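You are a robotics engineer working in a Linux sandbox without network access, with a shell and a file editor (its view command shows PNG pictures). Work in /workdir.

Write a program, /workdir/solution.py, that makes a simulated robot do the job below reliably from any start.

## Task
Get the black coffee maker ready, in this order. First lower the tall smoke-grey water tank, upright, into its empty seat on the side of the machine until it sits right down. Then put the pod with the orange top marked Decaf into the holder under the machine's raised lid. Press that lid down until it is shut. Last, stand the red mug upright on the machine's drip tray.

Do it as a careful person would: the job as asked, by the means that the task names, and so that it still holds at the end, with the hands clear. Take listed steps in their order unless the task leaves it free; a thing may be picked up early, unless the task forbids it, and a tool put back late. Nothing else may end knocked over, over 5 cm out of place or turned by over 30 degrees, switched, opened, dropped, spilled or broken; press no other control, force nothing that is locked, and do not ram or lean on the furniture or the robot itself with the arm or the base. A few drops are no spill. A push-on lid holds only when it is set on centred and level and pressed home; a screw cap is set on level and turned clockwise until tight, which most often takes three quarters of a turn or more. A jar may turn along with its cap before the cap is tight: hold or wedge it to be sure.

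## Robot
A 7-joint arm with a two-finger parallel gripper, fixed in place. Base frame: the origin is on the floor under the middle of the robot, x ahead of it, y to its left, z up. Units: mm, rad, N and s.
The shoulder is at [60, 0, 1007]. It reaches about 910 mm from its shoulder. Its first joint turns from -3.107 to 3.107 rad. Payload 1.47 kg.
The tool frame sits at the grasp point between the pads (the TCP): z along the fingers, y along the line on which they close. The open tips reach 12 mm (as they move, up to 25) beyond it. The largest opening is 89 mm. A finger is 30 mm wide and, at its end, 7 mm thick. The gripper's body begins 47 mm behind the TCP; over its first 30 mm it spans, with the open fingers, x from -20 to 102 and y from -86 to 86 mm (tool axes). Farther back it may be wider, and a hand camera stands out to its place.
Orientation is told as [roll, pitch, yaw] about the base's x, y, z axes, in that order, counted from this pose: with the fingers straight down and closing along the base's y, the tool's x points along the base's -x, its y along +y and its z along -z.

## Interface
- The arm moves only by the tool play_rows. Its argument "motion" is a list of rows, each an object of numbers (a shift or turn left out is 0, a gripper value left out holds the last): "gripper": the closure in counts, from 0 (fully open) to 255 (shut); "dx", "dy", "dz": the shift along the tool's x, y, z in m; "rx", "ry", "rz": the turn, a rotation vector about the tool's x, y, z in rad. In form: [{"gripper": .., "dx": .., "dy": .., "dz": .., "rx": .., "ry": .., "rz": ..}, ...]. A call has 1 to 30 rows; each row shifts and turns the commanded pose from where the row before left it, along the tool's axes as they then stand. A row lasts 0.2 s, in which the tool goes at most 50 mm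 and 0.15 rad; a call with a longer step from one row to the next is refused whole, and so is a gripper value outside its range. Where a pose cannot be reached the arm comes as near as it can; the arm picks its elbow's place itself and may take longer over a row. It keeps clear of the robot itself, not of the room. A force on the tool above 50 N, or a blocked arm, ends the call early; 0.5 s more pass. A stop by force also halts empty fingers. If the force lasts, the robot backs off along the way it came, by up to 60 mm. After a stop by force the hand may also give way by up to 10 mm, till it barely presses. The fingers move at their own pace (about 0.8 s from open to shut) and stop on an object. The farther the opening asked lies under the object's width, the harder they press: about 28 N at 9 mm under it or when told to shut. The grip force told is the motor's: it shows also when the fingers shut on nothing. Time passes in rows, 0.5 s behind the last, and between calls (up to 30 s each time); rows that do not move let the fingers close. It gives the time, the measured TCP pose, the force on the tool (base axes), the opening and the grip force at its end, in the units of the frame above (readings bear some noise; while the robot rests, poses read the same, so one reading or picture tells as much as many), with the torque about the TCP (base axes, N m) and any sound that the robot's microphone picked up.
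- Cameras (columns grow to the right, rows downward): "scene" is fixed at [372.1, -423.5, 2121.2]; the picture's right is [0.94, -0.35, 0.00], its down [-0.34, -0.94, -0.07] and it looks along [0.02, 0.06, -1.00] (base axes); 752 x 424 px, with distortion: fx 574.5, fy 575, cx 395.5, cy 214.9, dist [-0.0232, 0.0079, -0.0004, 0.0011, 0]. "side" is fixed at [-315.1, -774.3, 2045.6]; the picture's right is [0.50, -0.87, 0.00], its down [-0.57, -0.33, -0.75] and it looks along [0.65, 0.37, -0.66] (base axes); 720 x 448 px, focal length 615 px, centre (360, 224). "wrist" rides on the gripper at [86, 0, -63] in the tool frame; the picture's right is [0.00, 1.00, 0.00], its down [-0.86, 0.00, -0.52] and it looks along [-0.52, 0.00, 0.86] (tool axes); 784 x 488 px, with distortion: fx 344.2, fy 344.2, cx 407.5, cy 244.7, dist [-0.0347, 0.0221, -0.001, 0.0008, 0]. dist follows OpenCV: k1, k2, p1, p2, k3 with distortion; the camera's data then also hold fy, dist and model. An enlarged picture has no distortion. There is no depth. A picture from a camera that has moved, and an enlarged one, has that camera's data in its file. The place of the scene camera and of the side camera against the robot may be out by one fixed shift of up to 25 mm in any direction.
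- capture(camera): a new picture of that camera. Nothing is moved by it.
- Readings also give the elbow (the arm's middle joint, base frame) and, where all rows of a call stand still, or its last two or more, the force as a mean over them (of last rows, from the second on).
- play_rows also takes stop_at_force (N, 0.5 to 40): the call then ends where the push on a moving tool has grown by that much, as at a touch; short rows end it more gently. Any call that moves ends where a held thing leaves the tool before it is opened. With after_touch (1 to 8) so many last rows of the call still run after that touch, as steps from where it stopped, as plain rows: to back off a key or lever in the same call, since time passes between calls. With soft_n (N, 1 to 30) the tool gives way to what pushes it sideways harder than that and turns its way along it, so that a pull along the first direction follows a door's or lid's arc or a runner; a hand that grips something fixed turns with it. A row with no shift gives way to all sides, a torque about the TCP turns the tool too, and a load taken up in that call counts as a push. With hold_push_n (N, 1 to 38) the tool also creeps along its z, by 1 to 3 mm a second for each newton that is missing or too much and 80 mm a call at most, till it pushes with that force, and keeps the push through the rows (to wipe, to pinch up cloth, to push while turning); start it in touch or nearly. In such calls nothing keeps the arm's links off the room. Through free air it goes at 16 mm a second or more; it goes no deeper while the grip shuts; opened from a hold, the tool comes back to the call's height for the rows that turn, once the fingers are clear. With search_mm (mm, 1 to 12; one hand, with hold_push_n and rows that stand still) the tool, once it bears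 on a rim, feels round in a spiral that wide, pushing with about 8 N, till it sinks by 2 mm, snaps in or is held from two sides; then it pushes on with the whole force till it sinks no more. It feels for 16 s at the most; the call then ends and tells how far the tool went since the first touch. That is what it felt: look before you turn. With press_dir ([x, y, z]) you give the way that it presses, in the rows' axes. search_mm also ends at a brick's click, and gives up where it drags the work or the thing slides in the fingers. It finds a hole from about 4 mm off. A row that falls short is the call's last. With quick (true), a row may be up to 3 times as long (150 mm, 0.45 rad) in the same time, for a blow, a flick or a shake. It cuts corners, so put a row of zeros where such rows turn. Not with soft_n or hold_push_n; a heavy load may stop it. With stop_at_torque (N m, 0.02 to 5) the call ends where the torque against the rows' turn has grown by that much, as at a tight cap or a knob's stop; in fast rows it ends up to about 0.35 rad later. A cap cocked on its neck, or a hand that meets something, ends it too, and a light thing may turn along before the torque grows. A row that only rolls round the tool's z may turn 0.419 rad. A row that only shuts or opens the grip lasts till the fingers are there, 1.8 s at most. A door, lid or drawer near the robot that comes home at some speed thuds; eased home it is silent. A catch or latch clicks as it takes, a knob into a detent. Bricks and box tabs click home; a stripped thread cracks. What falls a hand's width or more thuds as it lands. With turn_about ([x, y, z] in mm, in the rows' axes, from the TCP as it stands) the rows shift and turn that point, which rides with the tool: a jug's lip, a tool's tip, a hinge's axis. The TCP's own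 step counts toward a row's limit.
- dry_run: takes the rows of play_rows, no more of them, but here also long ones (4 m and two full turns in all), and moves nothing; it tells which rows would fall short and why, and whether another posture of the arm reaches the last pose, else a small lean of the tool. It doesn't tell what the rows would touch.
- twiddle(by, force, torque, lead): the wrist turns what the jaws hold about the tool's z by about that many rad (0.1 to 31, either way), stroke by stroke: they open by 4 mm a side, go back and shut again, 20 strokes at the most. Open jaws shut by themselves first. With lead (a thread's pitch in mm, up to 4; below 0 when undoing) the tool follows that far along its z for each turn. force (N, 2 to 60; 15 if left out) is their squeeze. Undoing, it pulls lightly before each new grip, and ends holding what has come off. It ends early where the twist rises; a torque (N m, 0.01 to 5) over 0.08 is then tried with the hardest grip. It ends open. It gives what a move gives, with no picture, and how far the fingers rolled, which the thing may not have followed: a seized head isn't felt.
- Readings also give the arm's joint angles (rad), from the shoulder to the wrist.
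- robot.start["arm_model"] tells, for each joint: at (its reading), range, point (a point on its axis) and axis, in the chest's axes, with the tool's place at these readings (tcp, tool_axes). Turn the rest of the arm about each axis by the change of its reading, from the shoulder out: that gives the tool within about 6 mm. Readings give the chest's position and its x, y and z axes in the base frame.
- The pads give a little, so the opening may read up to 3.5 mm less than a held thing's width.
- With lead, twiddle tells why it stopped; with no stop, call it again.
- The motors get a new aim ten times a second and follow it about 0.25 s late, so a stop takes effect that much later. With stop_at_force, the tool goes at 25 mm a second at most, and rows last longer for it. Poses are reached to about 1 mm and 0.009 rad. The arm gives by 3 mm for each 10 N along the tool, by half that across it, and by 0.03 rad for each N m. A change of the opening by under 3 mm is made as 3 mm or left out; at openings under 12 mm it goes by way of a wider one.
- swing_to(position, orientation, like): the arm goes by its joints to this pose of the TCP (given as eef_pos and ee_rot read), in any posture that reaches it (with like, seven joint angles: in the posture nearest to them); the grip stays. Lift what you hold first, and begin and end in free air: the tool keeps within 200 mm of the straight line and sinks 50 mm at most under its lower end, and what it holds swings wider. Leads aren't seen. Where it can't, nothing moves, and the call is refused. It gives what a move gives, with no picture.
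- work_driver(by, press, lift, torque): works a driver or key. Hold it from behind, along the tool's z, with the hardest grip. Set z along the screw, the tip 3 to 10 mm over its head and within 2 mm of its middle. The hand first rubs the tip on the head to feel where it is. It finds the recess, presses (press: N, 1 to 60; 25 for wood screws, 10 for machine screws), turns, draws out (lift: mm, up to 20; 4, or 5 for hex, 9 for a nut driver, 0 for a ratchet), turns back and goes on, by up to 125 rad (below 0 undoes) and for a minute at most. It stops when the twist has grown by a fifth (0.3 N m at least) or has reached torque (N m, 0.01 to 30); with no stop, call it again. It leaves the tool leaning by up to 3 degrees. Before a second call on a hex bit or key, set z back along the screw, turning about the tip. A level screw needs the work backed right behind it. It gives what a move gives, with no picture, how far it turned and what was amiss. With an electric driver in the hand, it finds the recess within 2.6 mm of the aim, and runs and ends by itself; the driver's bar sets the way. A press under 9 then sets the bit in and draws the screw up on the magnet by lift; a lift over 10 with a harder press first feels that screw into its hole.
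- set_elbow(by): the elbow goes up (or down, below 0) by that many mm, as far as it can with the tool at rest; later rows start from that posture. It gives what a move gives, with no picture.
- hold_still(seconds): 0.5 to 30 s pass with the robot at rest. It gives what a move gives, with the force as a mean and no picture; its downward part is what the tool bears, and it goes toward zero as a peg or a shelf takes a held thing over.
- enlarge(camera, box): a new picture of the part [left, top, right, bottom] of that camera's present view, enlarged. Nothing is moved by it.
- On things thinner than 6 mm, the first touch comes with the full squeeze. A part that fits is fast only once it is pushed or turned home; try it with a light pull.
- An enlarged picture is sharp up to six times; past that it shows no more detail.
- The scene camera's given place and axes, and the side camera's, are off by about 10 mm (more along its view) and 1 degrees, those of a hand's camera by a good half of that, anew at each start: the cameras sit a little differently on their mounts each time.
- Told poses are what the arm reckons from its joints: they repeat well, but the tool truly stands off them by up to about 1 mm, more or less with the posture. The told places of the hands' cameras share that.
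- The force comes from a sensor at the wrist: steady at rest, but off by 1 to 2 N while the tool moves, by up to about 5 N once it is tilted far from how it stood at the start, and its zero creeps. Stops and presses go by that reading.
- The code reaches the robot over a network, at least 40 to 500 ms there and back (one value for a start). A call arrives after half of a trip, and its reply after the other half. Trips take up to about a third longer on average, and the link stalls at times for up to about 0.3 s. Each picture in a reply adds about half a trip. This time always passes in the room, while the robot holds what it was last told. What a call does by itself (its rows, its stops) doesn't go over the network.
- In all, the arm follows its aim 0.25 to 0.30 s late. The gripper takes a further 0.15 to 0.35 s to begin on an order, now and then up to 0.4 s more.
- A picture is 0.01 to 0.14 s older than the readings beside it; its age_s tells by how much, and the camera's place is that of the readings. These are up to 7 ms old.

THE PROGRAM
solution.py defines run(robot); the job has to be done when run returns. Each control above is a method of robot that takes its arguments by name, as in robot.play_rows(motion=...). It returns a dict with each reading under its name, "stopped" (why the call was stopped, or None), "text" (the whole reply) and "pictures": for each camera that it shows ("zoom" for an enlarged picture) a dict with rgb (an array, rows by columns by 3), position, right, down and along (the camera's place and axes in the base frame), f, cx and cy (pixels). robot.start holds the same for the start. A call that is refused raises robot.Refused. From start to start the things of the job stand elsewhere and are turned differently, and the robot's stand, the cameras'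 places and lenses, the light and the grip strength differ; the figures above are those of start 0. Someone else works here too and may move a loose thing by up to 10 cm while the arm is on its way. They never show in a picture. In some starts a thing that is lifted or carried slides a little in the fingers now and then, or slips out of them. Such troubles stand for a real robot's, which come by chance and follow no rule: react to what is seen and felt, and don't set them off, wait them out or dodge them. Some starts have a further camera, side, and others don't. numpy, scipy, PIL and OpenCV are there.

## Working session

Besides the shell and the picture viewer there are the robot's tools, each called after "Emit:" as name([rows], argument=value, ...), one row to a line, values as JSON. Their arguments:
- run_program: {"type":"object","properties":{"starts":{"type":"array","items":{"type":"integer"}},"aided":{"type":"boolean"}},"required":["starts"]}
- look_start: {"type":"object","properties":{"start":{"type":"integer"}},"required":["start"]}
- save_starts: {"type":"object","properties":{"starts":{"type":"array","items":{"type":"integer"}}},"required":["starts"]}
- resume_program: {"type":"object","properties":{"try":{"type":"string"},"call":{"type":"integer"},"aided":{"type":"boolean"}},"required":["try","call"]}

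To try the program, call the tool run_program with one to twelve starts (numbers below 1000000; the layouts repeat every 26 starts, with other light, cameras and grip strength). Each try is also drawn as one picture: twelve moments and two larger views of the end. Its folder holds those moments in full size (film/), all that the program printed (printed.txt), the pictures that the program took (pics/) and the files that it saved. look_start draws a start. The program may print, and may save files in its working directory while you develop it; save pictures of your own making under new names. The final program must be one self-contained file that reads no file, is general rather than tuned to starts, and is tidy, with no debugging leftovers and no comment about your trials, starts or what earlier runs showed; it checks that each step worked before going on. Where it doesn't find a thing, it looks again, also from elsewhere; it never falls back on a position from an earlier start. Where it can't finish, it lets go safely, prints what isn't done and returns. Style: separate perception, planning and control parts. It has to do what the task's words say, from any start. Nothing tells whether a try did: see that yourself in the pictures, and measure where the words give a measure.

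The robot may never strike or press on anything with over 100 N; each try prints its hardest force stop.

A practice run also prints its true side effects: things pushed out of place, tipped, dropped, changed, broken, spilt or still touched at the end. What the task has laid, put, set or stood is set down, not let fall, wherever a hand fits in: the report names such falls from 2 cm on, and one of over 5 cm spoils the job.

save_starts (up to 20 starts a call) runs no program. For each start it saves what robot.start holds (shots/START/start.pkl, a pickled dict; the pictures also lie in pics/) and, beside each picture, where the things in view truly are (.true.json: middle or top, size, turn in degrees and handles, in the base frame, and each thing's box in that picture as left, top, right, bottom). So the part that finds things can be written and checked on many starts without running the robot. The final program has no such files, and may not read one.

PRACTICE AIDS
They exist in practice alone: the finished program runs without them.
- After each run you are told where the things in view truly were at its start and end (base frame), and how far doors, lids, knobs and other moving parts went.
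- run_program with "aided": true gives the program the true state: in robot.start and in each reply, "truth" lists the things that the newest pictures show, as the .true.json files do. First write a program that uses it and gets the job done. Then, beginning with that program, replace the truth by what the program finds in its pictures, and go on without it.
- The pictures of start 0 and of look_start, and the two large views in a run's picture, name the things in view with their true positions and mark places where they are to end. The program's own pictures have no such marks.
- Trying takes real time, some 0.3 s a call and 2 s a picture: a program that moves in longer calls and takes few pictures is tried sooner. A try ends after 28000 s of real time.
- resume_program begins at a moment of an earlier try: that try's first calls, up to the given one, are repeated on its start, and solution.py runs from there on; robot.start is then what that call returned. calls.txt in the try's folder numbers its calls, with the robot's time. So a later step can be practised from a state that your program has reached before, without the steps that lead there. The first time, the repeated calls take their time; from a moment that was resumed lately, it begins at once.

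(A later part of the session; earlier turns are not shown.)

```bash
cd /workdir && cat src/a_head.py src/b_shapes.py
```

```text
"""Gets the pod coffee maker ready: tank into its seat, pod into the holder, lid shut, mug on the tray.

Lengths are in mm and angles in degrees, except for joint angles. Poses are 4 x 4 matrices. All is
reckoned in the machine's frame: the origin is on the floor under the pod holder, x runs to the right
as one faces the machine, y to its back and z up. The frame is found anew in the pictures of each run.

Parts: geometry, shapes, perception, planning, control, and the job itself.
"""
import itertools
from collections import Counter
from dataclasses import dataclass, field, replace

import cv2
import numpy as np
from scipy.spatial.transform import Rotation


class Failed(Exception):
    """A step could not be done."""


# ======================================================================================================
# Geometry
# ======================================================================================================

def shift(x=0.0, y=0.0, z=0.0):
    pose = np.eye(4)
    pose[:3, 3] = x, y, z
    return pose


def turn(axis, degrees):
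    c, s = np.cos(np.radians(degrees)), np.sin(np.radians(degrees))
    i, j = {"x": (1, 2), "y": (2, 0), "z": (0, 1)}[axis]
    pose = np.eye(4)
    pose[i, i], pose[i, j], pose[j, i], pose[j, j] = c, -s, s, c
    return pose


def stand(x, y, z, yaw=0.0):
    """The pose of an upright thing."""
    return shift(x, y, z) @ turn("z", yaw)


def aim(heading, dip, roll=0.0):
    """The tool pointing along a heading, dipped under the level; at roll 0 its camera is on top."""
    return turn("z", heading) @ turn("y", dip + 90) @ turn("z", 180 + roll)


def twist(vector):
    """The pose for a turn (rotation vector, rad) followed by a shift."""
    pose = shift(*vector[3:])
    pose[:3, :3] = cv2.Rodrigues(np.array(vector[:3], float))[0]
    return pose


def inverse(pose):
    return np.linalg.inv(pose)


def apply(pose, points):
    return np.asarray(points, float) @ pose[:3, :3].T + pose[:3, 3]


def unit(vectors):
    return vectors / np.maximum(np.linalg.norm(vectors, axis=-1, keepdims=True), 1e-9)


def wrap(degrees, period=360.0):
    return (degrees + period / 2) % period - period / 2


def heading_of(vector):
    return float(np.degrees(np.arctan2(vector[1], vector[0])))


def yaw_of(pose):
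    return heading_of(pose[:, 0])


def dip_of(vector):
    return float(np.degrees(np.arctan2(-vector[2], np.hypot(vector[0], vector[1]))))


def tilt_of(pose):
    return float(np.degrees(np.arccos(np.clip(pose[2, 2], -1, 1))))


def gap(a, b):
    """The distance and the angle between two poses."""
    cosine = (np.trace(a[:3, :3].T @ b[:3, :3]) - 1) / 2
    return np.linalg.norm(b[:3, 3] - a[:3, 3]), np.degrees(np.arccos(np.clip(cosine, -1, 1)))


def interpolate(waypoints, step=20.0, angle=6.0):
    """Poses along straight lines through the waypoints, the first and the last included."""
    poses = [np.array(waypoints[:1])]
    for a, b in zip(waypoints, waypoints[1:]):
        distance, degrees = gap(a, b)
        count = int(np.ceil(max(distance / step, degrees / angle, 1e-6)))
        shares = np.arange(1, count + 1)[:, None] / count
        rotation = Rotation.from_matrix(a[:3, :3].T @ b[:3, :3]).as_rotvec()
        part = np.tile(np.eye(4), (count, 1, 1))
        part[:, :3, :3] = a[:3, :3] @ Rotation.from_rotvec(shares * rotation).as_matrix()
        part[:, :3, 3] = a[:3, 3] + shares * (b[:3, 3] - a[:3, 3])
        poses.append(part)
    return np.concatenate(poses)


def grid(*axes):
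    return np.array(list(itertools.product(*axes)), float)


def ring(radius, z, count):
    angles = np.arange(count) * 2 * np.pi / count
    return np.c_[radius * np.cos(angles), radius * np.sin(angles), np.full(count, float(z))]


def outline(half, radius, step, z=0.0):
    """Points round a level rectangle with rounded corners, and the outward normals there."""
    core = np.subtract(half, radius)
    count = int(radius * np.pi / 2 / step) + 1
    corner = [(*core, (i + 0.5) / count * np.pi / 2) for i in range(count)]
    side = [(core[0], y, 0) for y in np.arange(step / 2, core[1], step)]
    end = [(x, core[1], np.pi / 2) for x in np.arange(step / 2, core[0], step)]
    x, y, angle = np.transpose(side + corner + end)
    normals = np.c_[np.cos(angle), np.sin(angle), 0 * x]
    points = np.c_[x, y, 0 * x + z] + radius * normals
    mirrors = grid((1, -1), (1, -1), (1,))[:, None]
    return (points * mirrors).reshape(-1, 3), (normals * mirrors).reshape(-1, 3)


@dataclass(frozen=True)
class Solid:
    """A box whose upright edges are rounded; fully rounded it is a cylinder."""
    name: str
    pose: np.ndarray
    half: np.ndarray
    radius: float = 0.0

    def moved(self, pose):
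        return replace(self, pose=pose @ self.pose)

    def distance(self, points):
        local = np.abs((points - self.pose[:3, 3]) @ self.pose[:3, :3]) - self.half
        x, y, z = local[..., 0] + self.radius, local[..., 1] + self.radius, local[..., 2]
        plan = np.hypot(np.maximum(x, 0), np.maximum(y, 0)) + np.minimum(np.maximum(x, y), 0) - self.radius
        return np.hypot(np.maximum(plan, 0), np.maximum(z, 0)) + np.minimum(np.maximum(plan, z), 0)

    def hides(self, eye, points, inset=0.0):
        """Tells for each point whether the box, shrunk by the inset, lies between it and the eye."""
        local = inverse(self.pose)
        start = apply(local, eye)
        way = apply(local, points) - start
        way[np.abs(way) < 1e-9] = 1e-9
        half = np.maximum(self.half - inset, 0.01)
        a, b = (-half - start) / way, (half - start) / way
        enter, leave = np.minimum(a, b).max(-1), np.maximum(a, b).min(-1)
        return (enter < leave) & (enter < 1) & (leave > 0)


def box(name, x, y, z, radius=0.0):
    bounds = np.array([x, y, z], float)
    return Solid(name, shift(*bounds.mean(1)), (bounds[:, 1] - bounds[:, 0]) / 2, radius)


# ======================================================================================================
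# Shapes: the machine and what stands round it, the things of the job, and the robot
# ======================================================================================================

COUNTER_Z = 915.0
COUNTER_X, COUNTER_Y = (-160.0, 765.0), (-193.0, 470.0)
TRAY_Z = 935.0
SEAT = stand(-118, 157, 935)
SEAT_LIP_Z = 952.0
HOLDER_FLOOR_Z, HOLDER_TOP_Z = 1130.0, 1155.5
LID_HINGE = shift(0, 51, 1193)
LID_TOP, LID_WIDEST = 13.0, 75.0

MACHINE = [
    box("tray", (-73, 73), (-62, 66), (COUNTER_Z, TRAY_Z)),
    box("seat", (-159, 75), (66, 245), (COUNTER_Z, 935)),
    box("seat", (-159, -155), (67, 245), (935, SEAT_LIP_Z)),
    box("seat", (-159, -78), (67, 71), (935, SEAT_LIP_Z)),
    box("body", (-75, 75), (66, 242), (935, 1210)),
    box("buttons", (-55, 55), (125, 215), (1210, 1216)),
    box("head", (-74, 74), (-54, 66), (1094, HOLDER_TOP_Z)),
]
LID = [
    box("lid", (-75, 75), (-108, 6), (-12, LID_TOP)),
    box("lid", (-79, -71), (-111, 2), (-35, -10)),
    box("lid", (71, 79), (-111, 2), (-35, -10)),
    box("lid", (-79, 79), (-111, -103), (-35, -10)),
    box("lid", (-46, 46), (-129, -108), (-9, 4)),
]
KITCHEN = [
    box("counter", COUNTER_X, COUNTER_Y, (0, COUNTER_Z)),
    box("stove", (765, 1500), (-270, 470), (0, 940)),
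    box("desk", (-1500, -160), (30, 470), (0, 800)),
    box("candle", (-700, -470), (30, 200), (800, 950)),
    box("bottles", (-1500, -270), (160, 470), (800, 1130)),
    box("cabinet", (-220, 1500), (172, 470), (1322, 2300)),
    box("cabinet", (-1500, -215), (172, 470), (1198, 2300)),
    box("knob", (165, 225), (135, 175), (1420, 1480)),
    box("radio", (30, 415), (210, 470), (1235, 1322)),
    box("carton", (165, 300), (78, 245), (COUNTER_Z, 1100)),
    box("carton", (112, 180), (78, 245), (1080, 1160)),
    box("clip", (375, 445), (20, 130), (COUNTER_Z, 940)),
    box("dish", (505, 610), (10, 200), (COUNTER_Z, 1010)),
    box("crockery", (75, 765), (200, 470), (COUNTER_Z, 1160)),
]
ROBOT_STAND = [
    box("column", (-3, 123), (-63, 63), (740, 1060), 63),
    box("platform", (-165, 170), (-135, 220), (0, 745)),
    box("mast", (-142, -68), (133, 207), (740, 1500), 37),
    box("mast", (-190, 70), (70, 290), (1480, 1620)),
]


def lid_pose(angle):
    return LID_HINGE @ turn("x", -angle)


def lid_solids(angle):
    return [part.moved(lid_pose(angle)) for part in LID]


@dataclass(frozen=True)
class Thing:
    """A loose thing. Its origin is the middle of its foot; skin holds points on its outside, and home is
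    where it is to end, give or take the leeway."""
    name: str
    height: float
    solids: list
    skin: np.ndarray
    home: np.ndarray
    leeway: tuple

    def is_home(self, pose):
        return bool((np.abs(pose[:3, 3] - self.home[:3, 3]) < self.leeway).all() and tilt_of(pose) < 15)

    def at(self, pose):
        return [part.moved(pose) for part in self.solids]


TANK_HALF, TANK_CORNER, TANK_HEIGHT, TANK_WALL = np.array([34.0, 81.5]), 22.0, 250.0, 3.0
POD_TOP, POD_FOOT, POD_HEIGHT = 22.5, 17.0, 43.0
MUG_RADIUS, MUG_HEIGHT, MUG_WALL = 41.0, 96.0, 4.0
HANDLE_REACH, HANDLE_Z, HANDLE_RADIUS = 77.0, (14.0, 82.0), 5.5

TANK = Thing("tank", TANK_HEIGHT, [box("tank", (-34, 34), (-81.5, 81.5), (0, TANK_HEIGHT), TANK_CORNER)],
             np.concatenate([outline(TANK_HALF, TANK_CORNER, 12, z)[0] for z in (0, 40, 190, 225, 250)]),
             SEAT, (9, 12, 6))
POD = Thing("pod", POD_HEIGHT, [box("pod", (-POD_TOP, POD_TOP), (-POD_TOP, POD_TOP), (0, POD_HEIGHT), POD_TOP)],
            np.r_[ring(POD_FOOT, 0, 8), ring(POD_TOP, POD_HEIGHT, 12)],
            stand(0, 0, HOLDER_FLOOR_Z), (11, 11, 8))
MUG = Thing("mug", MUG_HEIGHT,
            [box("mug", (-MUG_RADIUS, MUG_RADIUS), (-MUG_RADIUS, MUG_RADIUS), (0, MUG_HEIGHT), MUG_RADIUS),
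             box("handle", (MUG_RADIUS, HANDLE_REACH), (-HANDLE_RADIUS, HANDLE_RADIUS), HANDLE_Z)],
            np.r_[ring(MUG_RADIUS, 0, 16), ring(MUG_RADIUS, MUG_HEIGHT, 16),
                  grid((60, HANDLE_REACH), (-HANDLE_RADIUS, HANDLE_RADIUS), HANDLE_Z)],
            stand(0, 0, TRAY_Z), (17, 17, 8))

FULL_OPENING = 89.0
PAD_HALF_WIDTH = 16.0
CAMERA_MOUNT = shift(86, 0, -63) @ turn("y", -31.2)


def link_angle(opening):
    return np.arccos((opening / 2 - 9) / 55)


def tip_reach(opening):
    """How far the fingertips stand out beyond the tool's origin."""
    return 12 + 55 * (np.sin(link_angle(opening)) - np.sin(link_angle(FULL_OPENING)))


def balls(points, radius):
    return np.c_[points, np.full(len(points), float(radius))]


def finger_balls(opening):
    """The two fingers as balls (x, y, z, radius) in the tool's frame."""
    y, tip = opening / 2, tip_reach(opening)
    finger = balls(np.r_[grid((-PAD_HALF_WIDTH, 0, PAD_HALF_WIDTH), (y, y + 7), (tip, tip - 13, tip - 26, tip - 40)),
                         grid((-9, 9), (y + 13,), (tip - 8, tip - 30))], 0)
    return np.r_[finger, finger * (1, -1, 1, 1)]


def palm_balls(opening):
    """The rest of the hand: finger links, body, plug and camera."""
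    y, tip = opening / 2, tip_reach(opening)
    knuckle = link_angle(opening) - np.radians(26)
    links = balls(np.r_[grid((-8, 8), (y + 11,), (tip - 46,)),
                        [(0, y + 26, tip - 61), (0, 35 + 46 * np.cos(knuckle), -91 + 46 * np.sin(knuckle))]], 9)
    rim = np.array([(1, 0), (1, 0.45), (0.85, 0.85), (0, 1), (-0.85, 0.85), (-1, 0.45), (-1, 0)])
    body = np.concatenate([np.c_[rim * (x, wide), np.full(len(rim), z)] for x, wide, z in
                           [(21, 46, -47), (25, 53, -65), (29, 53, -90), (33, 52, -115), (38, 48, -145)]])
    plug = grid((-57,), (16,), (-82, -102, -122))
    camera = np.array([(x, 13, z) for x, z in [(96, -66), (104, -77), (111, -88), (89, -101), (76, -80), (86, -73)]])
    half = np.r_[links, balls(np.r_[body, plug, camera], 0)]
    middle = balls([(0, 0, -47), (45, 0, -117), (60, 0, -107), (75, 0, -98)], 0) + (0, 0, 0, 1) * np.c_[[0, 7, 7, 7]]
    return np.r_[half, half[half[:, 1] > 0] * (1, -1, 1, 1), middle]


def hand_balls(opening):
    return np.r_[finger_balls(opening), palm_balls(opening)]
```

```bash
cd /workdir && cat src/d_plan.py
```

```text
# ======================================================================================================
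# Planning
# ======================================================================================================

class Arm:
    """The arm's kinematics in the machine's frame. All methods take many postures at once."""

    LIMIT_MARGIN = 0.12
    STRAIGHTEST_ELBOW = 0.55

    def __init__(self, start, base):
        model = start["arm_model"]
        chest = shift(*start["chest position"])
        chest[:3, :3] = np.transpose(start["chest axes"])
        chest = base @ chest
        self.zero = np.array(model["at"])
        self.limits = np.array(model["range"]) + (self.LIMIT_MARGIN, -self.LIMIT_MARGIN)
        self.limits[3, 0] = self.STRAIGHTEST_ELBOW
        self.points = apply(chest, model["point"])
        self.axes = unit(np.array(model["axis"]) @ chest[:3, :3].T)
        tool = shift(*model["tcp"])
        tool[:3, :3] = Rotation.from_matrix(np.transpose(model["tool_axes"])).as_matrix()
        self.tool_at_zero = chest @ tool
        self.shoulder = self.points[0]
        self.facing = yaw_of(base)
        self.stand = [part.moved(base) for part in ROBOT_STAND]
        self.crosses = np.array([np.cross(np.eye(3), axis) for axis in self.axes])

    def chain(self, joints):
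        """The tool's pose, and a point on each joint's axis with that axis."""
        count = len(joints)
        change = (joints - self.zero)[:, :, None, None]
        turns = np.eye(3) + np.sin(change) * self.crosses + (1 - np.cos(change)) * (self.crosses @ self.crosses)
        rotation, offset = np.tile(np.eye(3), (count, 1, 1)), np.zeros((count, 3))
        points, axes = np.empty((count, 7, 3)), np.empty((count, 7, 3))
        for i in range(7):
            points[:, i], axes[:, i] = rotation @ self.points[i] + offset, rotation @ self.axes[i]
            rotation = rotation @ turns[:, i]
            offset = points[:, i] - rotation @ self.points[i]
        tool = np.tile(np.eye(4), (count, 1, 1))
        tool[:, :3, :3], tool[:, :3, 3] = rotation, offset
        return tool @ self.tool_at_zero, points, axes

    def tool(self, joints):
        return self.chain(np.atleast_2d(joints))[0]

    def step(self, joints, goals):
        """The least change of the joints that heads for the goals, and how far off these are (mm)."""
        tool, points, axes = self.chain(joints)
        lever = 300.0
        error = np.c_[(goals[:, :3, 3] - tool[:, :3, 3]) / lever,
                      Rotation.from_matrix(goals[:, :3, :3] @ tool[:, :3, :3].transpose(0, 2, 1)).as_rotvec()]
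        columns = np.concatenate([np.cross(axes, tool[:, None, :3, 3] - points) / lever, axes], 2)
        normal = columns.transpose(0, 2, 1) @ columns + 3e-4 * np.eye(6)
        change = (columns @ np.linalg.solve(normal, error[:, :, None]))[:, :, 0]
        change /= np.maximum(1, np.abs(change).max(1, keepdims=True) / 0.4)
        return change, np.linalg.norm(error, axis=1) * lever

    def solve(self, seeds, goals, rounds=40):
        """Postures for the goals, grown from the seeds, and whether each reaches its goal."""
        joints = np.array(seeds, float)
        for _ in range(rounds):
            change, error = self.step(joints, goals)
            joints = np.clip(joints + change, *self.limits.T)
        return joints, error < 1.0

    def follow(self, joints, paths):
        """The postures that the arm passes when it is led along paths, and whether it keeps to each."""
        postures, kept = [], np.ones(len(joints), bool)
        for goals in paths.transpose(1, 0, 2, 3):
            before = joints
            for _ in range(3):
                change, error = self.step(joints, goals)
                joints = joints + change
            kept &= (error < 1.5) & (np.abs(joints - before).max(1) < 0.4)
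            postures.append(joints)
        postures = np.stack(postures, 1)
        return postures, kept & (self.slack(postures).min(1) > -0.03)

    def slack(self, joints):
        return np.minimum(joints - self.limits[:, 0], self.limits[:, 1] - joints).min(-1)

    def sure(self, joints):
        """Tells for each posture whether a swing can be trusted to end in it: elbow high, wrist bent."""
        points = self.chain(joints)[1] - self.shoulder
        elbow, wrist = points[:, 3], points[:, 5]
        upright = np.abs(unit(np.cross(wrist, elbow))[:, 2]) < 0.5
        high = (elbow[:, 2] > 185) | upright & (elbow[:, 2] > wrist[:, 2]) & (np.hypot(*wrist[:, :2].T) > 400)
        return high & (np.abs(joints[:, 5]) > 0.45) & (self.slack(joints) > 0.05)

    def reaches(self, tool):
        """A quick test that rules out poses whose wrist would be too far from the shoulder."""
        x, y, z = apply(inverse(tool), self.shoulder)
        return np.hypot(np.hypot(x, y) - 76, z + 247) < 642

    def seeds(self, goal, count, rng):
        """Postures with a raised elbow to begin the search from."""
        bearing = np.radians(wrap(heading_of(apply(goal, (0, 0, -250)) - self.shoulder) - self.facing))
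        seeds = rng.normal((0, 0.2, 0, 1.6, 0, 0.8, 0), (0, 0.5, 0.7, 0.3, 1.5, 0.5, 1.3), (count, 7))
        seeds[:, 0] = bearing - 0.8 * seeds[:, 2]
        return np.clip(seeds, *self.limits.T)

    def balls(self, joints):
        """The tool's pose, and the arm as balls: upper arm, elbow and forearm, wrist."""
        tool, points, axes = self.chain(joints)
        shoulder, elbow, wrist = points[:, 0], points[:, 3], points[:, 5]
        tip, along = tool[:, :3, 3], tool[:, :3, 2]
        upper = [(shoulder + (elbow - shoulder) * share, 68) for share in (0.45, 0.75)]
        fore = [(elbow + axes[:, 3] * side, 60) for side in (-45, 45)]
        fore += [(wrist - axes[:, 4] * back, radius) for back, radius in [(270, 58), (210, 52), (155, 50)]]
        fore += [(wrist - axes[:, 4] * back + axes[:, 5] * side, 38) for back in (100, 50, 0) for side in (-28, 28)]
        flange = [((wrist + tip - along * 247) / 2, 42)]
        flange += [(tip - along * back, radius) for back, radius in [(170, 41), (200, 42), (230, 42), (257, 48)]]
        return tool, [np.stack([np.c_[at, np.full(len(at), radius)] for at, radius in part], 1)
                      for part in (upper, fore, flange)]

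    def clearance(self, joints, solids):
        """The room between the arm, without its hand, and the solids or the robot itself."""
        tool, (upper, fore, flange) = self.balls(joints)
        outer = np.concatenate([fore, flange], 1)
        hand = placed(tool, np.array([(0, 0, -5, 45), (0, 45, -70, 42), (0, -45, -70, 42), (0, 0, -115, 58),
                                      (94, 0, -84, 24)], float))
        room = np.minimum(room_round(outer, solids + self.stand), room_round(upper, solids + self.stand[1:]))
        room = np.minimum(room, room_round(hand, self.stand))
        for a, b in [(hand, np.concatenate([upper, fore[:, :9]], 1)), (flange, upper)]:
            between = np.linalg.norm(a[:, :, None, :3] - b[:, None, :, :3], axis=3) - a[:, :, None, 3] - b[:, None, :, 3]
            room = np.minimum(room, between.min((1, 2)))
        return room


def placed(poses, local):
    """Balls given in a moving frame, at each of its poses."""
    centres = local[:, :3] @ poses[:, :3, :3].transpose(0, 2, 1) + poses[:, None, :3, 3]
    return np.concatenate([centres, np.broadcast_to(local[:, 3:], centres.shape[:2] + (1,))], 2)


def room_round(clouds, solids, most=80.0):
    """For each cloud of balls, the least distance to any of the solids."""
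    room = np.full(len(clouds), most)
    middles = clouds[:, :, :3].mean(1)
    sizes = (np.linalg.norm(clouds[:, :, :3] - middles[:, None], axis=2) + clouds[:, :, 3]).max(1)
    for solid in solids:
        near = solid.distance(middles) - sizes < room
        if near.any():
            room[near] = np.minimum(room[near], (solid.distance(clouds[near, :, :3]) - clouds[near, :, 3]).min(1))
    return room


def without(solids, *names):
    return [solid for solid in solids if solid.name not in names]


@dataclass
class World:
    """What is known of the workplace: the loose things' poses and the lid's angle. All may be off by the
    doubt, and anywhere on the counter there may be something not yet seen, up to that height."""
    poses: dict = field(default_factory=dict)
    lid: float = LID_WIDEST
    doubt: float = 0.0
    unseen: float = 0.0
    loose: list = field(default_factory=lambda: [TANK.name, POD.name, MUG.name])

    def solids(self, but=None):
        loose = [part for thing in (TANK, POD, MUG) if thing is not but and thing.name in self.poses
                 for part in thing.at(self.poses[thing.name])]
        if self.unseen:
            loose.append(box("unseen", COUNTER_X, (COUNTER_Y[0], 60), (COUNTER_Z, COUNTER_Z + self.unseen)))
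        return KITCHEN + MACHINE + lid_solids(self.lid) + loose


@dataclass(frozen=True)
class Grasp:
    """A way to take a thing: the tool's pose and its way out in the thing's frame, and the openings."""
    kind: str
    tool: np.ndarray
    way_out: list
    opening: float
    width: float
    cost: float = 0.0

    def fits(self, width):
        """Tells whether the fingers, shut this far, hold what they should."""
        return max(self.width - 6, 1.2) < width < self.width + 5

    def approach(self, pose):
        """Waypoints from free air to the grip, for the thing at this pose."""
        return [pose @ shift(*offset) @ self.tool for offset in self.way_out[::-1]] + [pose @ self.tool]


@dataclass
class Transfer:
    """A thing is taken, led through the poses of a route and let go at the last one."""
    thing: Thing
    grasp: Grasp
    route: list
    cost: float = 0.0
    final: bool = True
    joints: np.ndarray = None

    def path(self):
        return np.concatenate([interpolate(self.grasp.approach(self.route[0])),
                               interpolate(self.route) @ self.grasp.tool,
                               interpolate(self.grasp.approach(self.route[-1])[::-1])])


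def shortfall(room, wanted):
    """The cost of having less room than wanted."""
    return np.maximum(0, 1 - room / wanted) ** 2 * 10


def backwards(heading, *steps):
    """Offsets against a heading, each given as how far back and how far up."""
    return [apply(turn("z", heading), (-back, 0, up)) for back, up in steps]


def raised(pose, z):
    return shift(z=z - pose[2, 3]) @ pose


def gripping(point, heading, dip, width, overlap, roll=0.0):
    """The tool's pose with the shut fingertips reaching past a point by the overlap."""
    return shift(*point) @ aim(heading, dip, roll) @ shift(z=overlap - tip_reach(width))


def finger_drop(dip, overlap):
    """How far the lowest corner of such fingers lies under that point."""
    return overlap * np.sin(np.radians(dip)) + PAD_HALF_WIDTH * np.cos(np.radians(dip))


def tank_grasps(final):
    """Pinches of a long wall over the tank's middle. In the seat only the outer wall has room for a finger."""
    point = (-TANK_HALF[0] + TANK_WALL / 2, 0, TANK_HEIGHT - 12)
    for heading, dip in [(90, 40)] if final else itertools.product((90, -90), (40, 55, 70, 85)):
        yield Grasp("wall", gripping(point, heading, dip, TANK_WALL, 12),
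                    backwards(heading, (0, 40), (30, 75), (90, 100)), 36, TANK_WALL, abs(dip - 55) / 30)


def pod_grasps(final):
    """Grips across the pod's top; for the holder, with flat fingers that stay above it."""
    width = 2 * POD_TOP
    for heading, dip in itertools.product(range(0, 360, 15), (12, 15, 18) if final else (18, 30, 45, 65, 85)):
        height = 28 + finger_drop(dip, 11) if final else POD_HEIGHT - 2
        way_out = [(10, 12), (70, 45), (130, 65)] if dip < 40 else [(5, 30), (25, 75), (50, 130)]
        yield Grasp("top", gripping((0, 0, height), heading, dip, width, 11), backwards(heading, *way_out),
                    68, width, abs(dip - (15 if final else 45)) / 20)


def mug_grasps(final):
    """Grips round the body or of the handle; askew on its bar, or round the brim, only to shift the mug."""
    width = 2 * MUG_RADIUS
    for heading, dip, height in itertools.product(range(-60, 61, 15), (8, 14), (55, 68)):
        yield Grasp("body", gripping((0, 0, height), heading, dip, width, 9),
                    backwards(heading, (58, 8), (95, 25), (140, 55)), FULL_OPENING, width, (heading / 60) ** 2)
    for dip in (10, 20, 30):
        yield Grasp("handle", gripping((HANDLE_REACH - 12, 0, 62), 180, dip, 2 * HANDLE_RADIUS, 12),
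                    backwards(180, (35, 10), (75, 35), (120, 60)), 50, 2 * HANDLE_RADIUS, 0.5)
    if final:
        return
    for heading, dip in itertools.product((140, 150, 165, 195, 210, 220), (14, 25)):
        yield Grasp("bar", gripping((HANDLE_REACH - HANDLE_RADIUS, 0, 47), heading, dip, 2 * HANDLE_RADIUS, 10),
                    backwards(heading, (30, 10), (60, 45), (80, 80)), 40, 2 * HANDLE_RADIUS, 5 + abs(heading - 180) / 15)
    for heading, dip in itertools.product(range(0, 360, 15), (12, 25, 45, 65)):
        over_handle = dip < 40 or abs(wrap(heading - 90, 180)) < 40
        height = (HANDLE_Z[1] + 3 if over_handle else 68) + finger_drop(dip, 12)
        way_out = [(25, 25), (70, 50), (130, 70)] if dip < 40 else [(10, 40), (40, 70), (80, 110)]
        yield Grasp("brim", gripping((0, 0, height), heading, dip, width, 12), backwards(heading, *way_out),
                    FULL_OPENING, width, 1 + 1.5 * over_handle + abs(dip - 45) / 30)


def lid_push(angle, heading, dip, reach, above=0.0):
    """The tool's pose with shut fingers on the lid, their lower edge this far out from the hinge."""
    tip = tip_reach(0)
    heights = np.arange(0, 70, 0.5)
    poses = np.tile(aim(heading, dip) @ shift(PAD_HALF_WIDTH, 0, -tip), (len(heights), 1, 1))
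    poses[:, :3, 3] += apply(lid_pose(angle), grid((-10,), (-reach,), heights))
    fingers = grid((-PAD_HALF_WIDTH, -8, 0, PAD_HALF_WIDTH), (-7, 0, 7), np.linspace(tip - 45, tip, 16))
    first_clear = np.argmax(room_round(placed(poses, balls(fingers, 0)), lid_solids(angle)) > 0)
    return shift(*lid_pose(angle)[:3, 2] * above) @ poses[first_clear]


class Planner:
    """Chooses grasps, routes and postures that keep the hand, its load and the arm clear."""

    LEAST_ROOM = 3.0
    SEEDS = 14

    def __init__(self, arm, world):
        self.arm, self.world = arm, world
        self.rng = np.random.default_rng(0)

    # Postures

    def postures_for(self, paths, solids, now):
        """For each path the cost of following it and the best posture to begin it in, or None."""
        longest = max(len(path) for path in paths)
        padded = np.array([np.r_[path, np.repeat(path[-1:], longest - len(path), 0)] for path in paths])
        owner = np.repeat(np.arange(len(paths)), self.SEEDS)
        seeds = np.concatenate([np.r_[[now], self.arm.seeds(path[0], self.SEEDS - 1, self.rng)] for path in paths])
        begin, reached = self.arm.solve(seeds, padded[owner, 0])
        reached[reached] = self.arm.clearance(begin[reached], solids) > 8
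< truncated lines 301-353 >
...(0.05, 0.15, 0.3, 0.3, 0.5, 0.5, 0.7, 0.7, 0.9, 0.9, 1.2, 1.2):
            for via in self.vias(now, goal, spread, opening):
                joined = []
                for tree in (ahead, behind):
                    nearest = min(tree, key=lambda branch: np.linalg.norm(branch[-1] - via))
                    for branch in [tree[0]] + [nearest] * (nearest is not tree[0]):
                        if clear(branch[-1], via):
                            joined.append(branch + [via])
                            tree.append(joined[-1])
                            break
                if len(joined) == 2:
                    return shortened(joined[0] + joined[1][-2::-1])
        return None

    def vias(self, now, goal, spread, opening, count=200):
        """Postures scattered between two others, with the hand drawn back from the counter and up."""
        shares = np.clip(self.rng.uniform(-0.2, 1.2, (count, 1)), 0, 1)
        seeds = now + shares * (goal - now) + self.rng.normal(0, spread, (count, 7))
        tools = self.arm.tool(seeds)
        tools[:, :3, 3] += self.rng.uniform((-80, -250, -40), (80, 0, 250), (count, 3))
        vias = self.arm.solve(seeds, tools, rounds=8)[0]
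        vias = vias[self.arm.sure(vias) & (self.arm.tool(vias)[:, 2, 3] < 1650)]
        vias = vias[self.room(vias, opening) > 55]
        return sorted(vias, key=lambda via: np.linalg.norm(via - now) + np.linalg.norm(via - goal))[:30]

    def hops(self, a, b):
        """Splits a swing into parts in which the tool neither strays far from a straight line nor sinks."""
        joints = np.linspace(a, b, 13)
        tips = self.arm.tool(joints)[:, :3, 3]
        strays = np.linalg.norm(tips - np.linspace(tips[0], tips[-1], len(tips)), axis=1).max()
        sinks = min(tips[0, 2], tips[-1, 2]) - tips[:, 2].min()
        if strays < 110 and sinks < 25 and np.abs(b - a).max() < 1.6:
            return [b]
        middle = joints[3 + np.argmax(self.arm.sure(joints[3:10]) * 10 - np.abs(np.arange(7) - 3))]
        return self.hops(a, middle) + self.hops(middle, b)

    def open_space(self, joints, opening, to_swing_to):
        """The nearest posture with room for a swing from which a straight move leads to this one."""
        def good(posture, room):
            return room > 50 and (not to_swing_to or self.arm.sure(posture[None])[0])

        room = self.room(joints[None], opening)[0]
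        if good(joints, room):
            return joints
        tool = self.arm.tool(joints)[0]
        heading = heading_of(tool[:, 2])
        moves = grid((0, 60, 130, 200), (20, 80, 150, 220), (0, 15, 30))
        best = (room if not to_swing_to else -np.inf, joints)
        for back, up, dip in sorted(moves, key=lambda move: np.linalg.norm(move * (1, 1, 4))):
            pitch = turn("z", heading) @ turn("y", dip) @ turn("z", -heading)
            away = shift(*tool[:3, 3] + backwards(heading, (back, up))[0]) @ pitch @ shift(*-tool[:3, 3]) @ tool
            postures, kept = self.arm.follow(joints[None], interpolate([tool, away])[None])
            rooms = self.room(postures[0], opening)
            if kept[0] and rooms.min() > min(room, 30) - 4:
                if good(postures[0, -1], rooms[-1]):
                    return postures[0, -1]
                best = max(best, (rooms[-1], postures[0, -1]), key=lambda entry: entry[0])
        return best[1]

    # Views

    def view(self, target, heading, dip, distance, now, shun=()):
        """A posture from which the hand's camera sees the target from about this side, or None."""
        solids = self.world.solids()
        blinds = [solid for solid in without(solids, "unseen") if solid.distance(np.array(target, float)) > 15]
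        rated = []
        for sideways, steeper, farther in grid(range(-60, 61, 15), range(-30, 21, 10), (0.85, 1, 1.2, 1.4)):
            eye = shift(*target) @ aim(heading + sideways, dip + steeper) @ shift(z=-distance * farther)
            tool = eye @ turn("y", -6) @ inverse(CAMERA_MOUNT)
            if self.arm.reaches(tool) and all(np.linalg.norm(eye[:3, 3] - place) > 100 for place in shun):
                rated.append((abs(sideways) / 10 + abs(steeper) / 8 + abs(farther - 1) * 8, eye[:3, 3], tool))
        clear = ((cost, tool) for cost, eye, tool in sorted(rated, key=lambda entry: entry[0])
                 if room_round(placed(tool[None], hand_balls(FULL_OPENING)), solids, 200)[0] > 45 + self.world.doubt
                 and not any(solid.hides(eye, [target])[0] for solid in blinds))
        while some := list(itertools.islice(clear, 16)):
            found = self.postures_for([tool[None] for _, tool in some], solids, now)
            found = [(cost + extra, joints) for (cost, _), (extra, joints) in zip(some, found)
                     if joints is not None and self.room(joints[None], FULL_OPENING)[0] > 20]
            if found:
                return min(found, key=lambda entry: entry[0])[1]
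        return None

    # The lid

    def lid_stroke(self, reach, now):
        """The posture to begin in, the tool's poses from there down to the lid's catch, and the way out."""
        angles = np.linspace(min(self.world.lid + 8, LID_WIDEST), 3, int(self.world.lid / 5) + 2)
        strokes = []
        for heading, dip in itertools.product((30, 45, 60, 75, 90, 105), (25, 35, 45)):
            arc = [lid_push(angle, heading, dip, reach) for angle in angles]
            come, go = backwards(heading, (100, 45), (0, 25)), backwards(heading, (10, 25), (90, 60))
            down, out = [shift(*offset) @ arc[0] for offset in come] + arc, [shift(*offset) @ arc[-1] for offset in go]
            strokes.append((abs(heading - 80) / 30 + abs(dip - 40) / 15, down, out))
        found = self.postures_for([interpolate(down + out) for _, down, out in strokes],
                                  without(self.world.solids(), "lid"), now)
        (_, down, out), (_, joints) = min(zip(strokes, found), key=lambda pair: pair[0][0] + pair[1][0])
        return joints, down, out

    # Transfers

    def transfer(self, thing, now):
        """A transfer to the thing's place or, failing that, to a spot on the counter where it is easier to take."""
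        options = {"tank": self.tank_options, "pod": self.pod_options, "mug": self.mug_options}[thing.name]
        direct = self.best(options(), now)
        if direct and direct.cost < 16:
            return direct
        aside = self.best(self.aside_options(thing), now)
        if not (direct or aside) and thing is not MUG and MUG.name in self.world.poses:
            return self.best(self.aside_options(MUG), now)
        return aside if aside and not (direct and direct.cost < aside.cost + 8) else direct

    def hand_room(self, thing, grasp, pose):
        """The room for the open hand on its way to the thing at this pose."""
        path = interpolate(grasp.approach(pose), step=15)
        return room_round(placed(path, hand_balls(grasp.opening)), self.world.solids(but=thing)).min()

    def carry_room(self, transfer):
        """The room for the closed hand and for its load between lifting off and setting down."""
        solids = self.world.solids(but=transfer.thing)
        poses = interpolate(transfer.route[1:-1])
        hand = room_round(placed(poses @ transfer.grasp.tool, hand_balls(transfer.grasp.width)), solids)
        load = room_round(placed(poses, balls(transfer.thing.skin, 0)), without(solids, "counter"))
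        return min(hand.min(), load.min() + 3)

    def usable(self, thing, grasps, pose):
        """The grasps for which there is room at this pose, each with its cost."""
        rated = [(grasp, self.hand_room(thing, grasp, pose)) for grasp in grasps
                 if self.arm.reaches(pose @ grasp.tool)]
        rated = [(grasp, grasp.cost + shortfall(room, 15)) for grasp, room in rated if room > self.LEAST_ROOM]
        if not rated:
            return []
        paths = [(pose @ grasp.tool)[None] for grasp, _ in rated]
        postures = self.postures_for(paths, self.world.solids(but=thing), self.arm.limits.mean(1))
        return [(grasp, cost + 0.3 * extra) for (grasp, cost), (extra, joints) in zip(rated, postures)
                if joints is not None]

    def best(self, options, now, batch=24, batches=4):
        """The cheapest of these transfers that can be done, or None."""
        tried = Counter()

        def for_variety(option):
            tried[id(option.grasp)] += 1
            return option.cost + 0.04 * tried[id(option.grasp)]

        def roomy():
            ends = set()
            for option in sorted(sorted(options, key=lambda option: option.cost), key=for_variety):
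                end = id(option.grasp), option.route[-1].tobytes(), round(option.route[1][2, 3])
                if end in ends or not self.arm.reaches(option.route[-1] @ option.grasp.tool):
                    continue
                room = self.hand_room(option.thing, option.grasp, option.route[-1])
                if room > self.LEAST_ROOM and (room := min(room, self.carry_room(option))) > self.LEAST_ROOM:
                    if room > 12:
                        ends.add(end)
                    yield replace(option, cost=option.cost + shortfall(room, 15))

        candidates = roomy()
        for _ in range(batches):
            some = list(itertools.islice(candidates, batch))
            if not some:
                break
            postures = self.postures_for([option.path() for option in some], self.world.solids(but=some[0].thing), now)
            done = [replace(option, cost=option.cost + cost, joints=joints)
                    for option, (cost, joints) in zip(some, postures) if joints is not None]
            if done:
                return min(done, key=lambda option: option.cost)
        return None

    @staticmethod
    def ways_over_counter(start, end, lifts):
        """Routes from a thing's pose to an upright one, straight or round by the front, each with its cost."""
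        for lift in lifts:
            z = max(COUNTER_Z + lift, start[2, 3] + 7)
            first, last = raised(start, z), raised(end, z)
            yield [start, first, last], lift / 40
            for y in (-125, -150):
                out, back = shift(y=y - first[1, 3]) @ first, shift(y=y - last[1, 3]) @ last
                turned = shift(*(back - out)[:3, 3]) @ out
                yield [start, first, out, back, last], lift / 40 + 0.6 + (-125 - y) / 40
                yield [start, first, turned, back, last], lift / 40 + 0.8 + (-125 - y) / 40

    def tank_options(self):
        """Low over the counter into line with the seat, then up over the seat's lip and in from the front."""
        lane, over = SEAT[0, 3] - 4, SEAT_LIP_Z + 9
        for flip in (0, 180):
            start = self.world.poses["tank"] @ turn("z", flip)
            for grasp, cost in self.usable(TANK, tank_grasps(True), start):
                lined_up = stand(lane, np.clip(start[1, 3], -100, SEAT[1, 3]), COUNTER_Z)
                for route, extra in self.ways_over_counter(start, lined_up, (10, 46, 54, 106)):
                    z = max(over, route[-1][2, 3])
                    route += [stand(lane, y, z) for y in (-28, SEAT[1, 3]) if y > lined_up[1, 3]]
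                    route += [raised(SEAT, over), SEAT]
                    yield Transfer(TANK, grasp, route, cost + extra + abs(yaw_of(start)) / 90)

    def pod_options(self):
        """To the front of the machine, up before the holder, and in under the lid."""
        start = self.world.poses["pod"]
        over = HOLDER_TOP_Z + 9
        for grasp, cost in self.usable(POD, pod_grasps(True), start):
            for heading in (60, 75, 90):
                yaw = heading - heading_of(grasp.tool[:, 2])
                front = stand(*backwards(heading, (115, over))[0], yaw)
                for route, extra in self.ways_over_counter(start, front, (25, 115)):
                    route += [front, stand(0, -4, over, yaw), stand(0, 0, HOLDER_FLOOR_Z, yaw)]
                    extra += abs(wrap(yaw - yaw_of(start))) / 90 + (90 - heading) / 30
                    yield Transfer(POD, grasp, route, cost + extra)

    def mug_options(self):
        """Low to the front of the tray, up over its edge, and in under the head."""
        start = self.world.poses["mug"]
        over = TRAY_Z + 7
        for grasp, cost in self.usable(MUG, mug_grasps(True), start):
            for heading, y in itertools.product((45, 60, 75, 90, 105), (-4, -11)):
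                yaw = heading - heading_of(grasp.tool[:, 2])
                goal = stand(0, y, TRAY_Z, yaw)
                if room_round(placed(goal[None], balls(MUG.skin, 0)), without(MACHINE, "tray"))[0] < 8:
                    continue
                for route, extra in self.ways_over_counter(start, stand(0, -135, 0, yaw), (10, 27)):
                    route += [stand(0, -125, over, yaw), raised(goal, over), goal]
                    yield Transfer(MUG, grasp, route, cost + extra + abs(wrap(yaw - yaw_of(start))) / 90 - y / 10)

    def aside_options(self, thing):
        """To a free spot at the counter's front: turned so that it is handy to take, or at least nearer."""
        grasps, spots, lifts = {
            "tank": (tank_grasps, grid((-116,), (-85,), (0, 180)), (10, 54, 106)),
            "pod": (pod_grasps, grid((-100, 20, 90, 160, 230), (-140,), range(0, 360, 30)), (12, 115)),
            "mug": (mug_grasps, grid((0, 90, 170, 240), (-135,), range(0, 360, 15)), (6,)),
        }[thing.name]
        others = without(self.world.solids(but=thing), "counter")
        pose = self.world.poses[thing.name]
        goals = []
        for x, y, yaw in spots:
            goal = stand(x, y, COUNTER_Z, yaw)
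            room = room_round(placed(goal[None], balls(thing.skin, 0)), others)[0]
            was, then = (np.linalg.norm(place[:3, 3] - self.arm.shoulder) for place in (pose, goal))
            askew = abs(wrap(yaw - np.clip(heading_of(goal[:3, 3] - self.arm.shoulder) + 15, 50, 90)))
            handy = thing is not MUG or askew < 45 or askew > 160
            if room > (5 if thing is TANK else 25) and (handy or then < was - 70):
                goals.append((goal, 3 * (not handy) + shortfall(room, 60) / 5 + max(0, then - 650) / 60))
        for flip in (0, 180) if thing is TANK else (0,):
            start = pose @ turn("z", flip)
            usable = self.usable(thing, grasps(False), start)
            for (grasp, cost), (goal, extra) in itertools.product(usable, goals):
                across = abs(wrap(heading_of((goal @ grasp.tool)[:, 2]) - 65))
                distance, degrees = gap(start, goal)
                if across < 75 and (distance > 20 or degrees > 20) and self.arm.reaches(goal @ grasp.tool):
                    extra += cost + across / 60 + degrees / 90 + distance / 300
                    for route, detour in self.ways_over_counter(start, goal, lifts):
                        yield Transfer(thing, grasp, route + [goal], extra + detour, final=False)
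```

```bash
cd /workdir && cat src/e_control.py src/f_job.py
```

```text
# ======================================================================================================
# Control
# ======================================================================================================

FINGERS_DOWN = np.diag([-1.0, 1.0, -1.0])


class Control:
    """Moves the hand in the machine's frame and keeps the newest readings."""

    ROW_KEYS = ("dx", "dy", "dz", "rx", "ry", "rz")

    def __init__(self, robot):
        self.robot = robot
        self.base = np.eye(4)
        self.reading = robot.start

    @property
    def tool(self):
        pose = shift(*self.reading["eef_pos"])
        pose[:3, :3] = Rotation.from_euler("xyz", self.reading["ee_rot"]).as_matrix() @ FINGERS_DOWN
        return self.base @ pose

    @property
    def joints(self):
        return np.array(self.reading["joint angles"])

    @property
    def force(self):
        return self.base[:3, :3] @ self.reading["force"]

    @property
    def width(self):
        return self.reading["gripper_width"]

    @property
    def stopped(self):
        return self.reading["stopped"]

    @property
    def clicked(self):
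        return "click" in str(self.reading.get("heard", ""))

    def rows(self, poses):
        rows = []
        for a, b in zip(poses, poses[1:]):
            step = inverse(a) @ b
            values = np.r_[step[:3, 3] / 1000, Rotation.from_matrix(step[:3, :3]).as_rotvec()]
            rows.append(dict(zip(self.ROW_KEYS, values.tolist())))
        return rows

    def play(self, poses, **options):
        """Leads the tool through poses, one a row. False if the robot stopped on the way."""
        rows = self.rows([self.tool, *poses])
        for first in range(0, len(rows), 30):
            self.reading = self.robot.play_rows(motion=rows[first:first + 30], **options)
            if self.stopped:
                return False
        return True

    def line(self, goal, speed=120.0, **options):
        """A straight move that starts and ends gently."""
        distance, degrees = gap(self.tool, goal)
        count = int(np.ceil(1.3 * max(distance / (0.2 * speed), degrees / min(6.0, 0.05 * speed), 0.5)))
        pace = np.minimum(np.minimum(np.arange(1, count + 1), np.arange(count, 0, -1)), 1 + count / 6)
        fine = interpolate([self.tool, goal], max(distance, 0.01) / 400, max(degrees, 0.01) / 400)
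        return self.play(fine[np.round(np.cumsum(pace) / pace.sum() * (len(fine) - 1)).astype(int)], **options)

    def settle(self, goal):
        """Takes out what is left between the tool and its goal."""
        for _ in range(2):
            distance, degrees = gap(self.tool, goal)
            if distance < 0.6 and degrees < 0.2:
                break
            self.line(goal, 60)

    def grip(self, opening):
        counts = float(np.clip(255 * (1 - opening / FULL_OPENING), 0, 255))
        self.reading = self.robot.play_rows(motion=[{"gripper": round(counts)}])
        return self.width

    def rest(self):
        """The force on the resting tool."""
        self.reading = self.robot.hold_still(seconds=0.5)
        return self.force

    def swing(self, joints, tool):
        """Goes by the joints to a posture in which the tool has this pose. False if it didn't get there."""
        pose = inverse(self.base) @ tool
        try:
            self.reading = self.robot.swing_to(
                position=pose[:3, 3].tolist(), like=joints.tolist(),
                orientation=Rotation.from_matrix(pose[:3, :3] @ FINGERS_DOWN).as_euler("xyz").tolist())
        except self.robot.Refused:
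            return False
        return not self.stopped and np.abs(self.joints - joints).max() < 0.35


# ======================================================================================================
# The job
# ======================================================================================================

class Mishap(Exception):
    """Something went otherwise than planned; the step is to be taken up again after a new look."""


class Job:
    """Takes the steps in their order, and checks each before it goes on."""

    TRIES = 7

    def __init__(self, robot):
        self.robot = robot
        self.hand = Control(robot)
        self.world = World()
        self.sight = Sight(robot, self.hand, self.world)
        self.planner = None
        self.load = None

    def run(self):
        steps = [("the tank is not in its seat", lambda: self.bring(TANK)),
                 ("the pod is not in the holder", lambda: self.bring(POD)),
                 ("the lid is not shut", self.shut_lid),
                 ("the mug is not on the drip tray", lambda: self.bring(MUG))]
        try:
            self.survey()
            while steps:
                steps[0][1]()
                steps.pop(0)
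            print("The coffee maker is ready.")
        except (Failed, Mishap, self.robot.Refused) as reason:
            print(f"Stopped: {reason}. Not done: " + "; ".join(text for text, _ in steps) + ".")
        self.stand_clear()

    # Getting about and looking

    def rebase(self, base):
        self.hand.base = base
        self.planner = Planner(Arm(self.robot.start, base), self.world)

    def draw_back(self):
        """A straight move of the empty hand out into open space."""
        joints = self.hand.joints
        away = self.planner.open_space(joints, self.hand.width, False)
        if away is not joints:
            self.hand.line(self.hand.tool @ inverse(self.planner.arm.tool(joints)[0]) @ self.planner.arm.tool(away)[0])

    def go(self, joints, opening):
        """Brings the empty hand, opened this far, into a posture."""
        hand, planner = self.hand, self.planner
        tool = planner.arm.tool(joints)[0]
        for _ in range(5):
            if planner.leads_to(hand.joints, joints, max(opening, hand.width)):
                hand.grip(opening)
                return hand.line(tool)
            self.draw_back()
            hand.grip(opening)
            near = planner.open_space(joints, opening, True)
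            way = planner.way(hand.joints, near, opening)
            if way is None:
                continue
            hops = [hop for a, b in zip([hand.joints] + way, way) for hop in planner.hops(a, b)]
            if all(hand.swing(hop, planner.arm.tool(hop)[0]) for hop in hops):
                return near is joints or hand.line(tool)
        raise Mishap("the arm found no way to where it was to go")

    def look_at(self, target, heading, dip, distance, shun=()):
        """A picture of the target from about this side, or None if the hand can't get there."""
        joints = self.planner.view(target, heading, dip, distance, self.hand.joints, shun)
        if joints is None:
            return None
        self.go(joints, FULL_OPENING)
        return self.sight.wrist()

    def survey(self):
        """Finds the machine, first from the ceiling and then closely from several sides, and the loose things."""
        self.rebase(self.sight.machine_roughly())
        self.sight.update_from_above((TANK, POD, MUG))
        self.world.doubt, self.world.unseen = 55, TANK_HEIGHT
        eyes = []
        for heading, dip, distance in [(90, 45, 470), (120, 40, 370), (55, 50, 370), (90, 25, 380), (80, 60, 400)]:
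            view = self.look_at((0, -20, 1120), heading, dip, distance, eyes)
            if view is None:
                continue
            eyes.append(view.eye)
            base = self.sight.machine_closely(view)
            if base is not None:
                self.rebase(base)
                self.world.doubt = 5
                self.world.unseen = 0 if len(self.world.poses) == 3 else TANK_HEIGHT
            if len(eyes) >= 4 and base is not None:
                break
        self.world.doubt = self.world.unseen = 0

    def search(self, thing):
        """Looks for a thing whose place isn't known: from the ceiling, then along the counter with the hand."""
        self.sight.update_from_above((thing,))
        self.world.unseen = thing.height
        for x, heading, dip in [(0, 90, 45), (250, 70, 45), (-110, 75, 45), (420, 45, 40), (120, 110, 30)]:
            if thing.name in self.world.poses:
                break
            view = self.look_at((x, -80, COUNTER_Z + thing.height / 2), heading, dip, 300 + thing.height / 2)
            if view is not None and (pose := self.sight.find(thing, view)) is not None:
                self.world.poses[thing.name] = pose
            else:
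                self.sight.update_from_above((thing,))
        self.world.unseen = 0
        if thing.name not in self.world.poses:
            raise Failed(f"the {thing.name} is nowhere to be seen")

    # Moving things

    def bring(self, thing):
        """Brings a thing to its place, by way of a handier spot if need be."""
        for _ in range(self.TRIES):
            try:
                self.sight.update_from_above([other for other in (TANK, POD, MUG) if other.name in self.world.loose])
                if thing.name not in self.world.poses:
                    self.search(thing)
                if thing.is_home(self.world.poses[thing.name]):
                    break
                plan = self.planner.transfer(thing, self.hand.joints)
                if plan is None:
                    raise Failed(f"the {thing.name} can't be taken where it is")
                self.take(plan)
                self.carry(plan)
                self.set_down(plan)
                if plan.final and thing.is_home(self.world.poses[thing.name]):
                    break
            except Mishap as mishap:
                print(f"{mishap}; taking the {thing.name} up again.")
                self.let_go()
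        else:
            raise Failed(f"the {thing.name} didn't get to its place in {self.TRIES} tries")
        self.world.loose.remove(thing.name)

    def take(self, plan):
        """Closes in on the thing, with a new look at each stop, and grips it."""
        hand, thing, grasp = self.hand, plan.thing, plan.grasp
        self.go(plan.joints, grasp.opening)
        stops = len(grasp.way_out)
        for stop in range(1, stops + 1):
            self.check_place(plan, 25 if stop == 1 else 10)
            goal = grasp.approach(plan.route[0])[stop]
            if not (hand.line(goal, 40, stop_at_force=6) if stop == stops else hand.line(goal, 90)):
                hand.line(grasp.approach(plan.route[0])[stop - 1], 60)
                raise Mishap("The hand touched something")
            if stop >= stops - 1:
                hand.settle(goal)
        self.check_place(plan, 10)
        self.empty_force = hand.rest()
        hand.grip(0)
        self.load = plan
        if not grasp.fits(hand.width):
            raise Mishap(f"The fingers shut to {hand.width:.0f} mm")

    def check_place(self, plan, leeway):
        """Looks at the thing again, and fits the plan to where it is if that is near enough."""
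        thing, view = plan.thing, self.sight.wrist()
        pose = self.sight.measure(thing, plan.route[0], view)
        if pose is None:
            pose = self.sight.find(thing, view)
        if pose is None:
            del self.world.poses[thing.name]
            raise Mishap(f"The {thing.name} is not where it was")
        self.world.poses[thing.name] = pose
        distance, degrees = gap(plan.route[0], pose)
        if distance > leeway or degrees > leeway / 1.5:
            raise Mishap(f"The {thing.name} is {distance:.0f} mm and {degrees:.0f} degrees off")
        plan.route[:2] = pose, raised(pose, plan.route[1][2, 3])

    def check_hold(self, plan):
        """Makes sure that the thing is still held, and measures how it sits in the fingers."""
        if not plan.grasp.fits(self.hand.width):
            raise Mishap(f"The {plan.thing.name} slipped out")
        pose = self.sight.in_hand(plan.thing, self.hand.tool @ inverse(plan.grasp.tool))
        if pose is not None:
            plan.grasp = replace(plan.grasp, tool=inverse(pose) @ self.hand.tool)

    def carry(self, plan):
        hand = self.hand
        plan.grasp = replace(plan.grasp, tool=inverse(plan.route[0]) @ hand.tool)
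        for before, pose in zip(plan.route, plan.route[1:-1]):
            if sum(gap(before, pose)) < 1:
                continue
            if not hand.line(pose @ plan.grasp.tool, 90):
                raise Mishap(f"The move was cut short ({hand.stopped})")
            self.check_hold(plan)
        hand.settle(plan.route[-2] @ plan.grasp.tool)

    def set_down(self, plan):
        """Lowers the thing until it is borne at the right height, lets go, draws back and looks."""
        hand, thing, grasp, goal = self.hand, plan.thing, plan.grasp, plan.route[-1]
        for x, y in [(0, 0), (0, 0), (3, 4), (-3, 4), (3, -4), (-3, -4)]:
            aside = shift(x, y)
            hand.line(aside @ plan.route[-2] @ grasp.tool, 40)
            tool = aside @ goal @ grasp.tool
            hand.line(shift(z=-8) @ tool, 20, stop_at_force=3 + 2 * bool(x))
            if not grasp.fits(hand.width):
                raise Mishap(f"The {thing.name} slipped out")
            if hand.tool[2, 3] - tool[2, 3] < 7:
                break
        else:
            raise Mishap(f"The {thing.name} doesn't go down")
        pose = hand.tool @ inverse(grasp.tool)
        hand.grip(grasp.opening)
        self.load = None
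        for tool in grasp.approach(pose)[-2::-1]:
            hand.line(tool, 70)
        pose = self.sight.measure(thing, pose, self.sight.wrist(), anywhere=True)
        if pose is None:
            del self.world.poses[thing.name]
            raise Mishap(f"The {thing.name} is not where it was let go")
        self.world.poses[thing.name] = pose

    def let_go(self):
        """Sets down what is still held, wherever that is, and draws the hand back."""
        hand, plan = self.hand, self.load
        if plan is None:
            return
        pose = hand.tool @ inverse(plan.grasp.tool)
        if plan.grasp.fits(hand.width):
            hand.line(raised(pose, COUNTER_Z - 5) @ plan.grasp.tool, 25, stop_at_force=4)
            pose = hand.tool @ inverse(plan.grasp.tool)
        hand.grip(plan.grasp.opening)
        self.load = None
        for tool in plan.grasp.approach(pose)[-2::-1]:
            hand.line(tool, 60, stop_at_force=12)
        self.world.poses.pop(plan.thing.name, None)

    # The lid

    def shut_lid(self):
        """Leads the lid down with the shut fingers and presses it until its catch takes."""
        hand = self.hand
        for reach in (98, 118, 98):
            joints, down, out = self.planner.lid_stroke(reach, hand.joints)
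            if joints is None:
                continue
            self.go(joints, 0)
            hand.line(down[1], 80)
            hand.play(interpolate(down[1:], 6), stop_at_force=20)
            idle, clicked = hand.force[2], hand.clicked
            while not clicked and hand.force[2] < 42 and hand.tool[2, 3] > down[-1][2, 3] - 14:
                hand.line(shift(z=-3) @ hand.tool, 15)
                clicked = hand.clicked
            self.sight.note('press', f'{hand.force[2]-idle:.1f} {clicked} {hand.tool[2,3]-down[-1][2,3]:.1f}')
            for tool in out:
                hand.line(tool, 70)
            self.world.lid = self.sight.lid_angle(self.sight.wrist())
            if clicked and self.world.lid < 5:
                self.world.lid = 0.0
                return
        raise Failed("the lid's catch didn't take")

    def stand_clear(self):
        try:
            if self.planner is not None:
                self.let_go()
                self.draw_back()
        except self.robot.Refused:
            print("The hand could not be drawn back.")


def run(robot):
    Job(robot).run()
```

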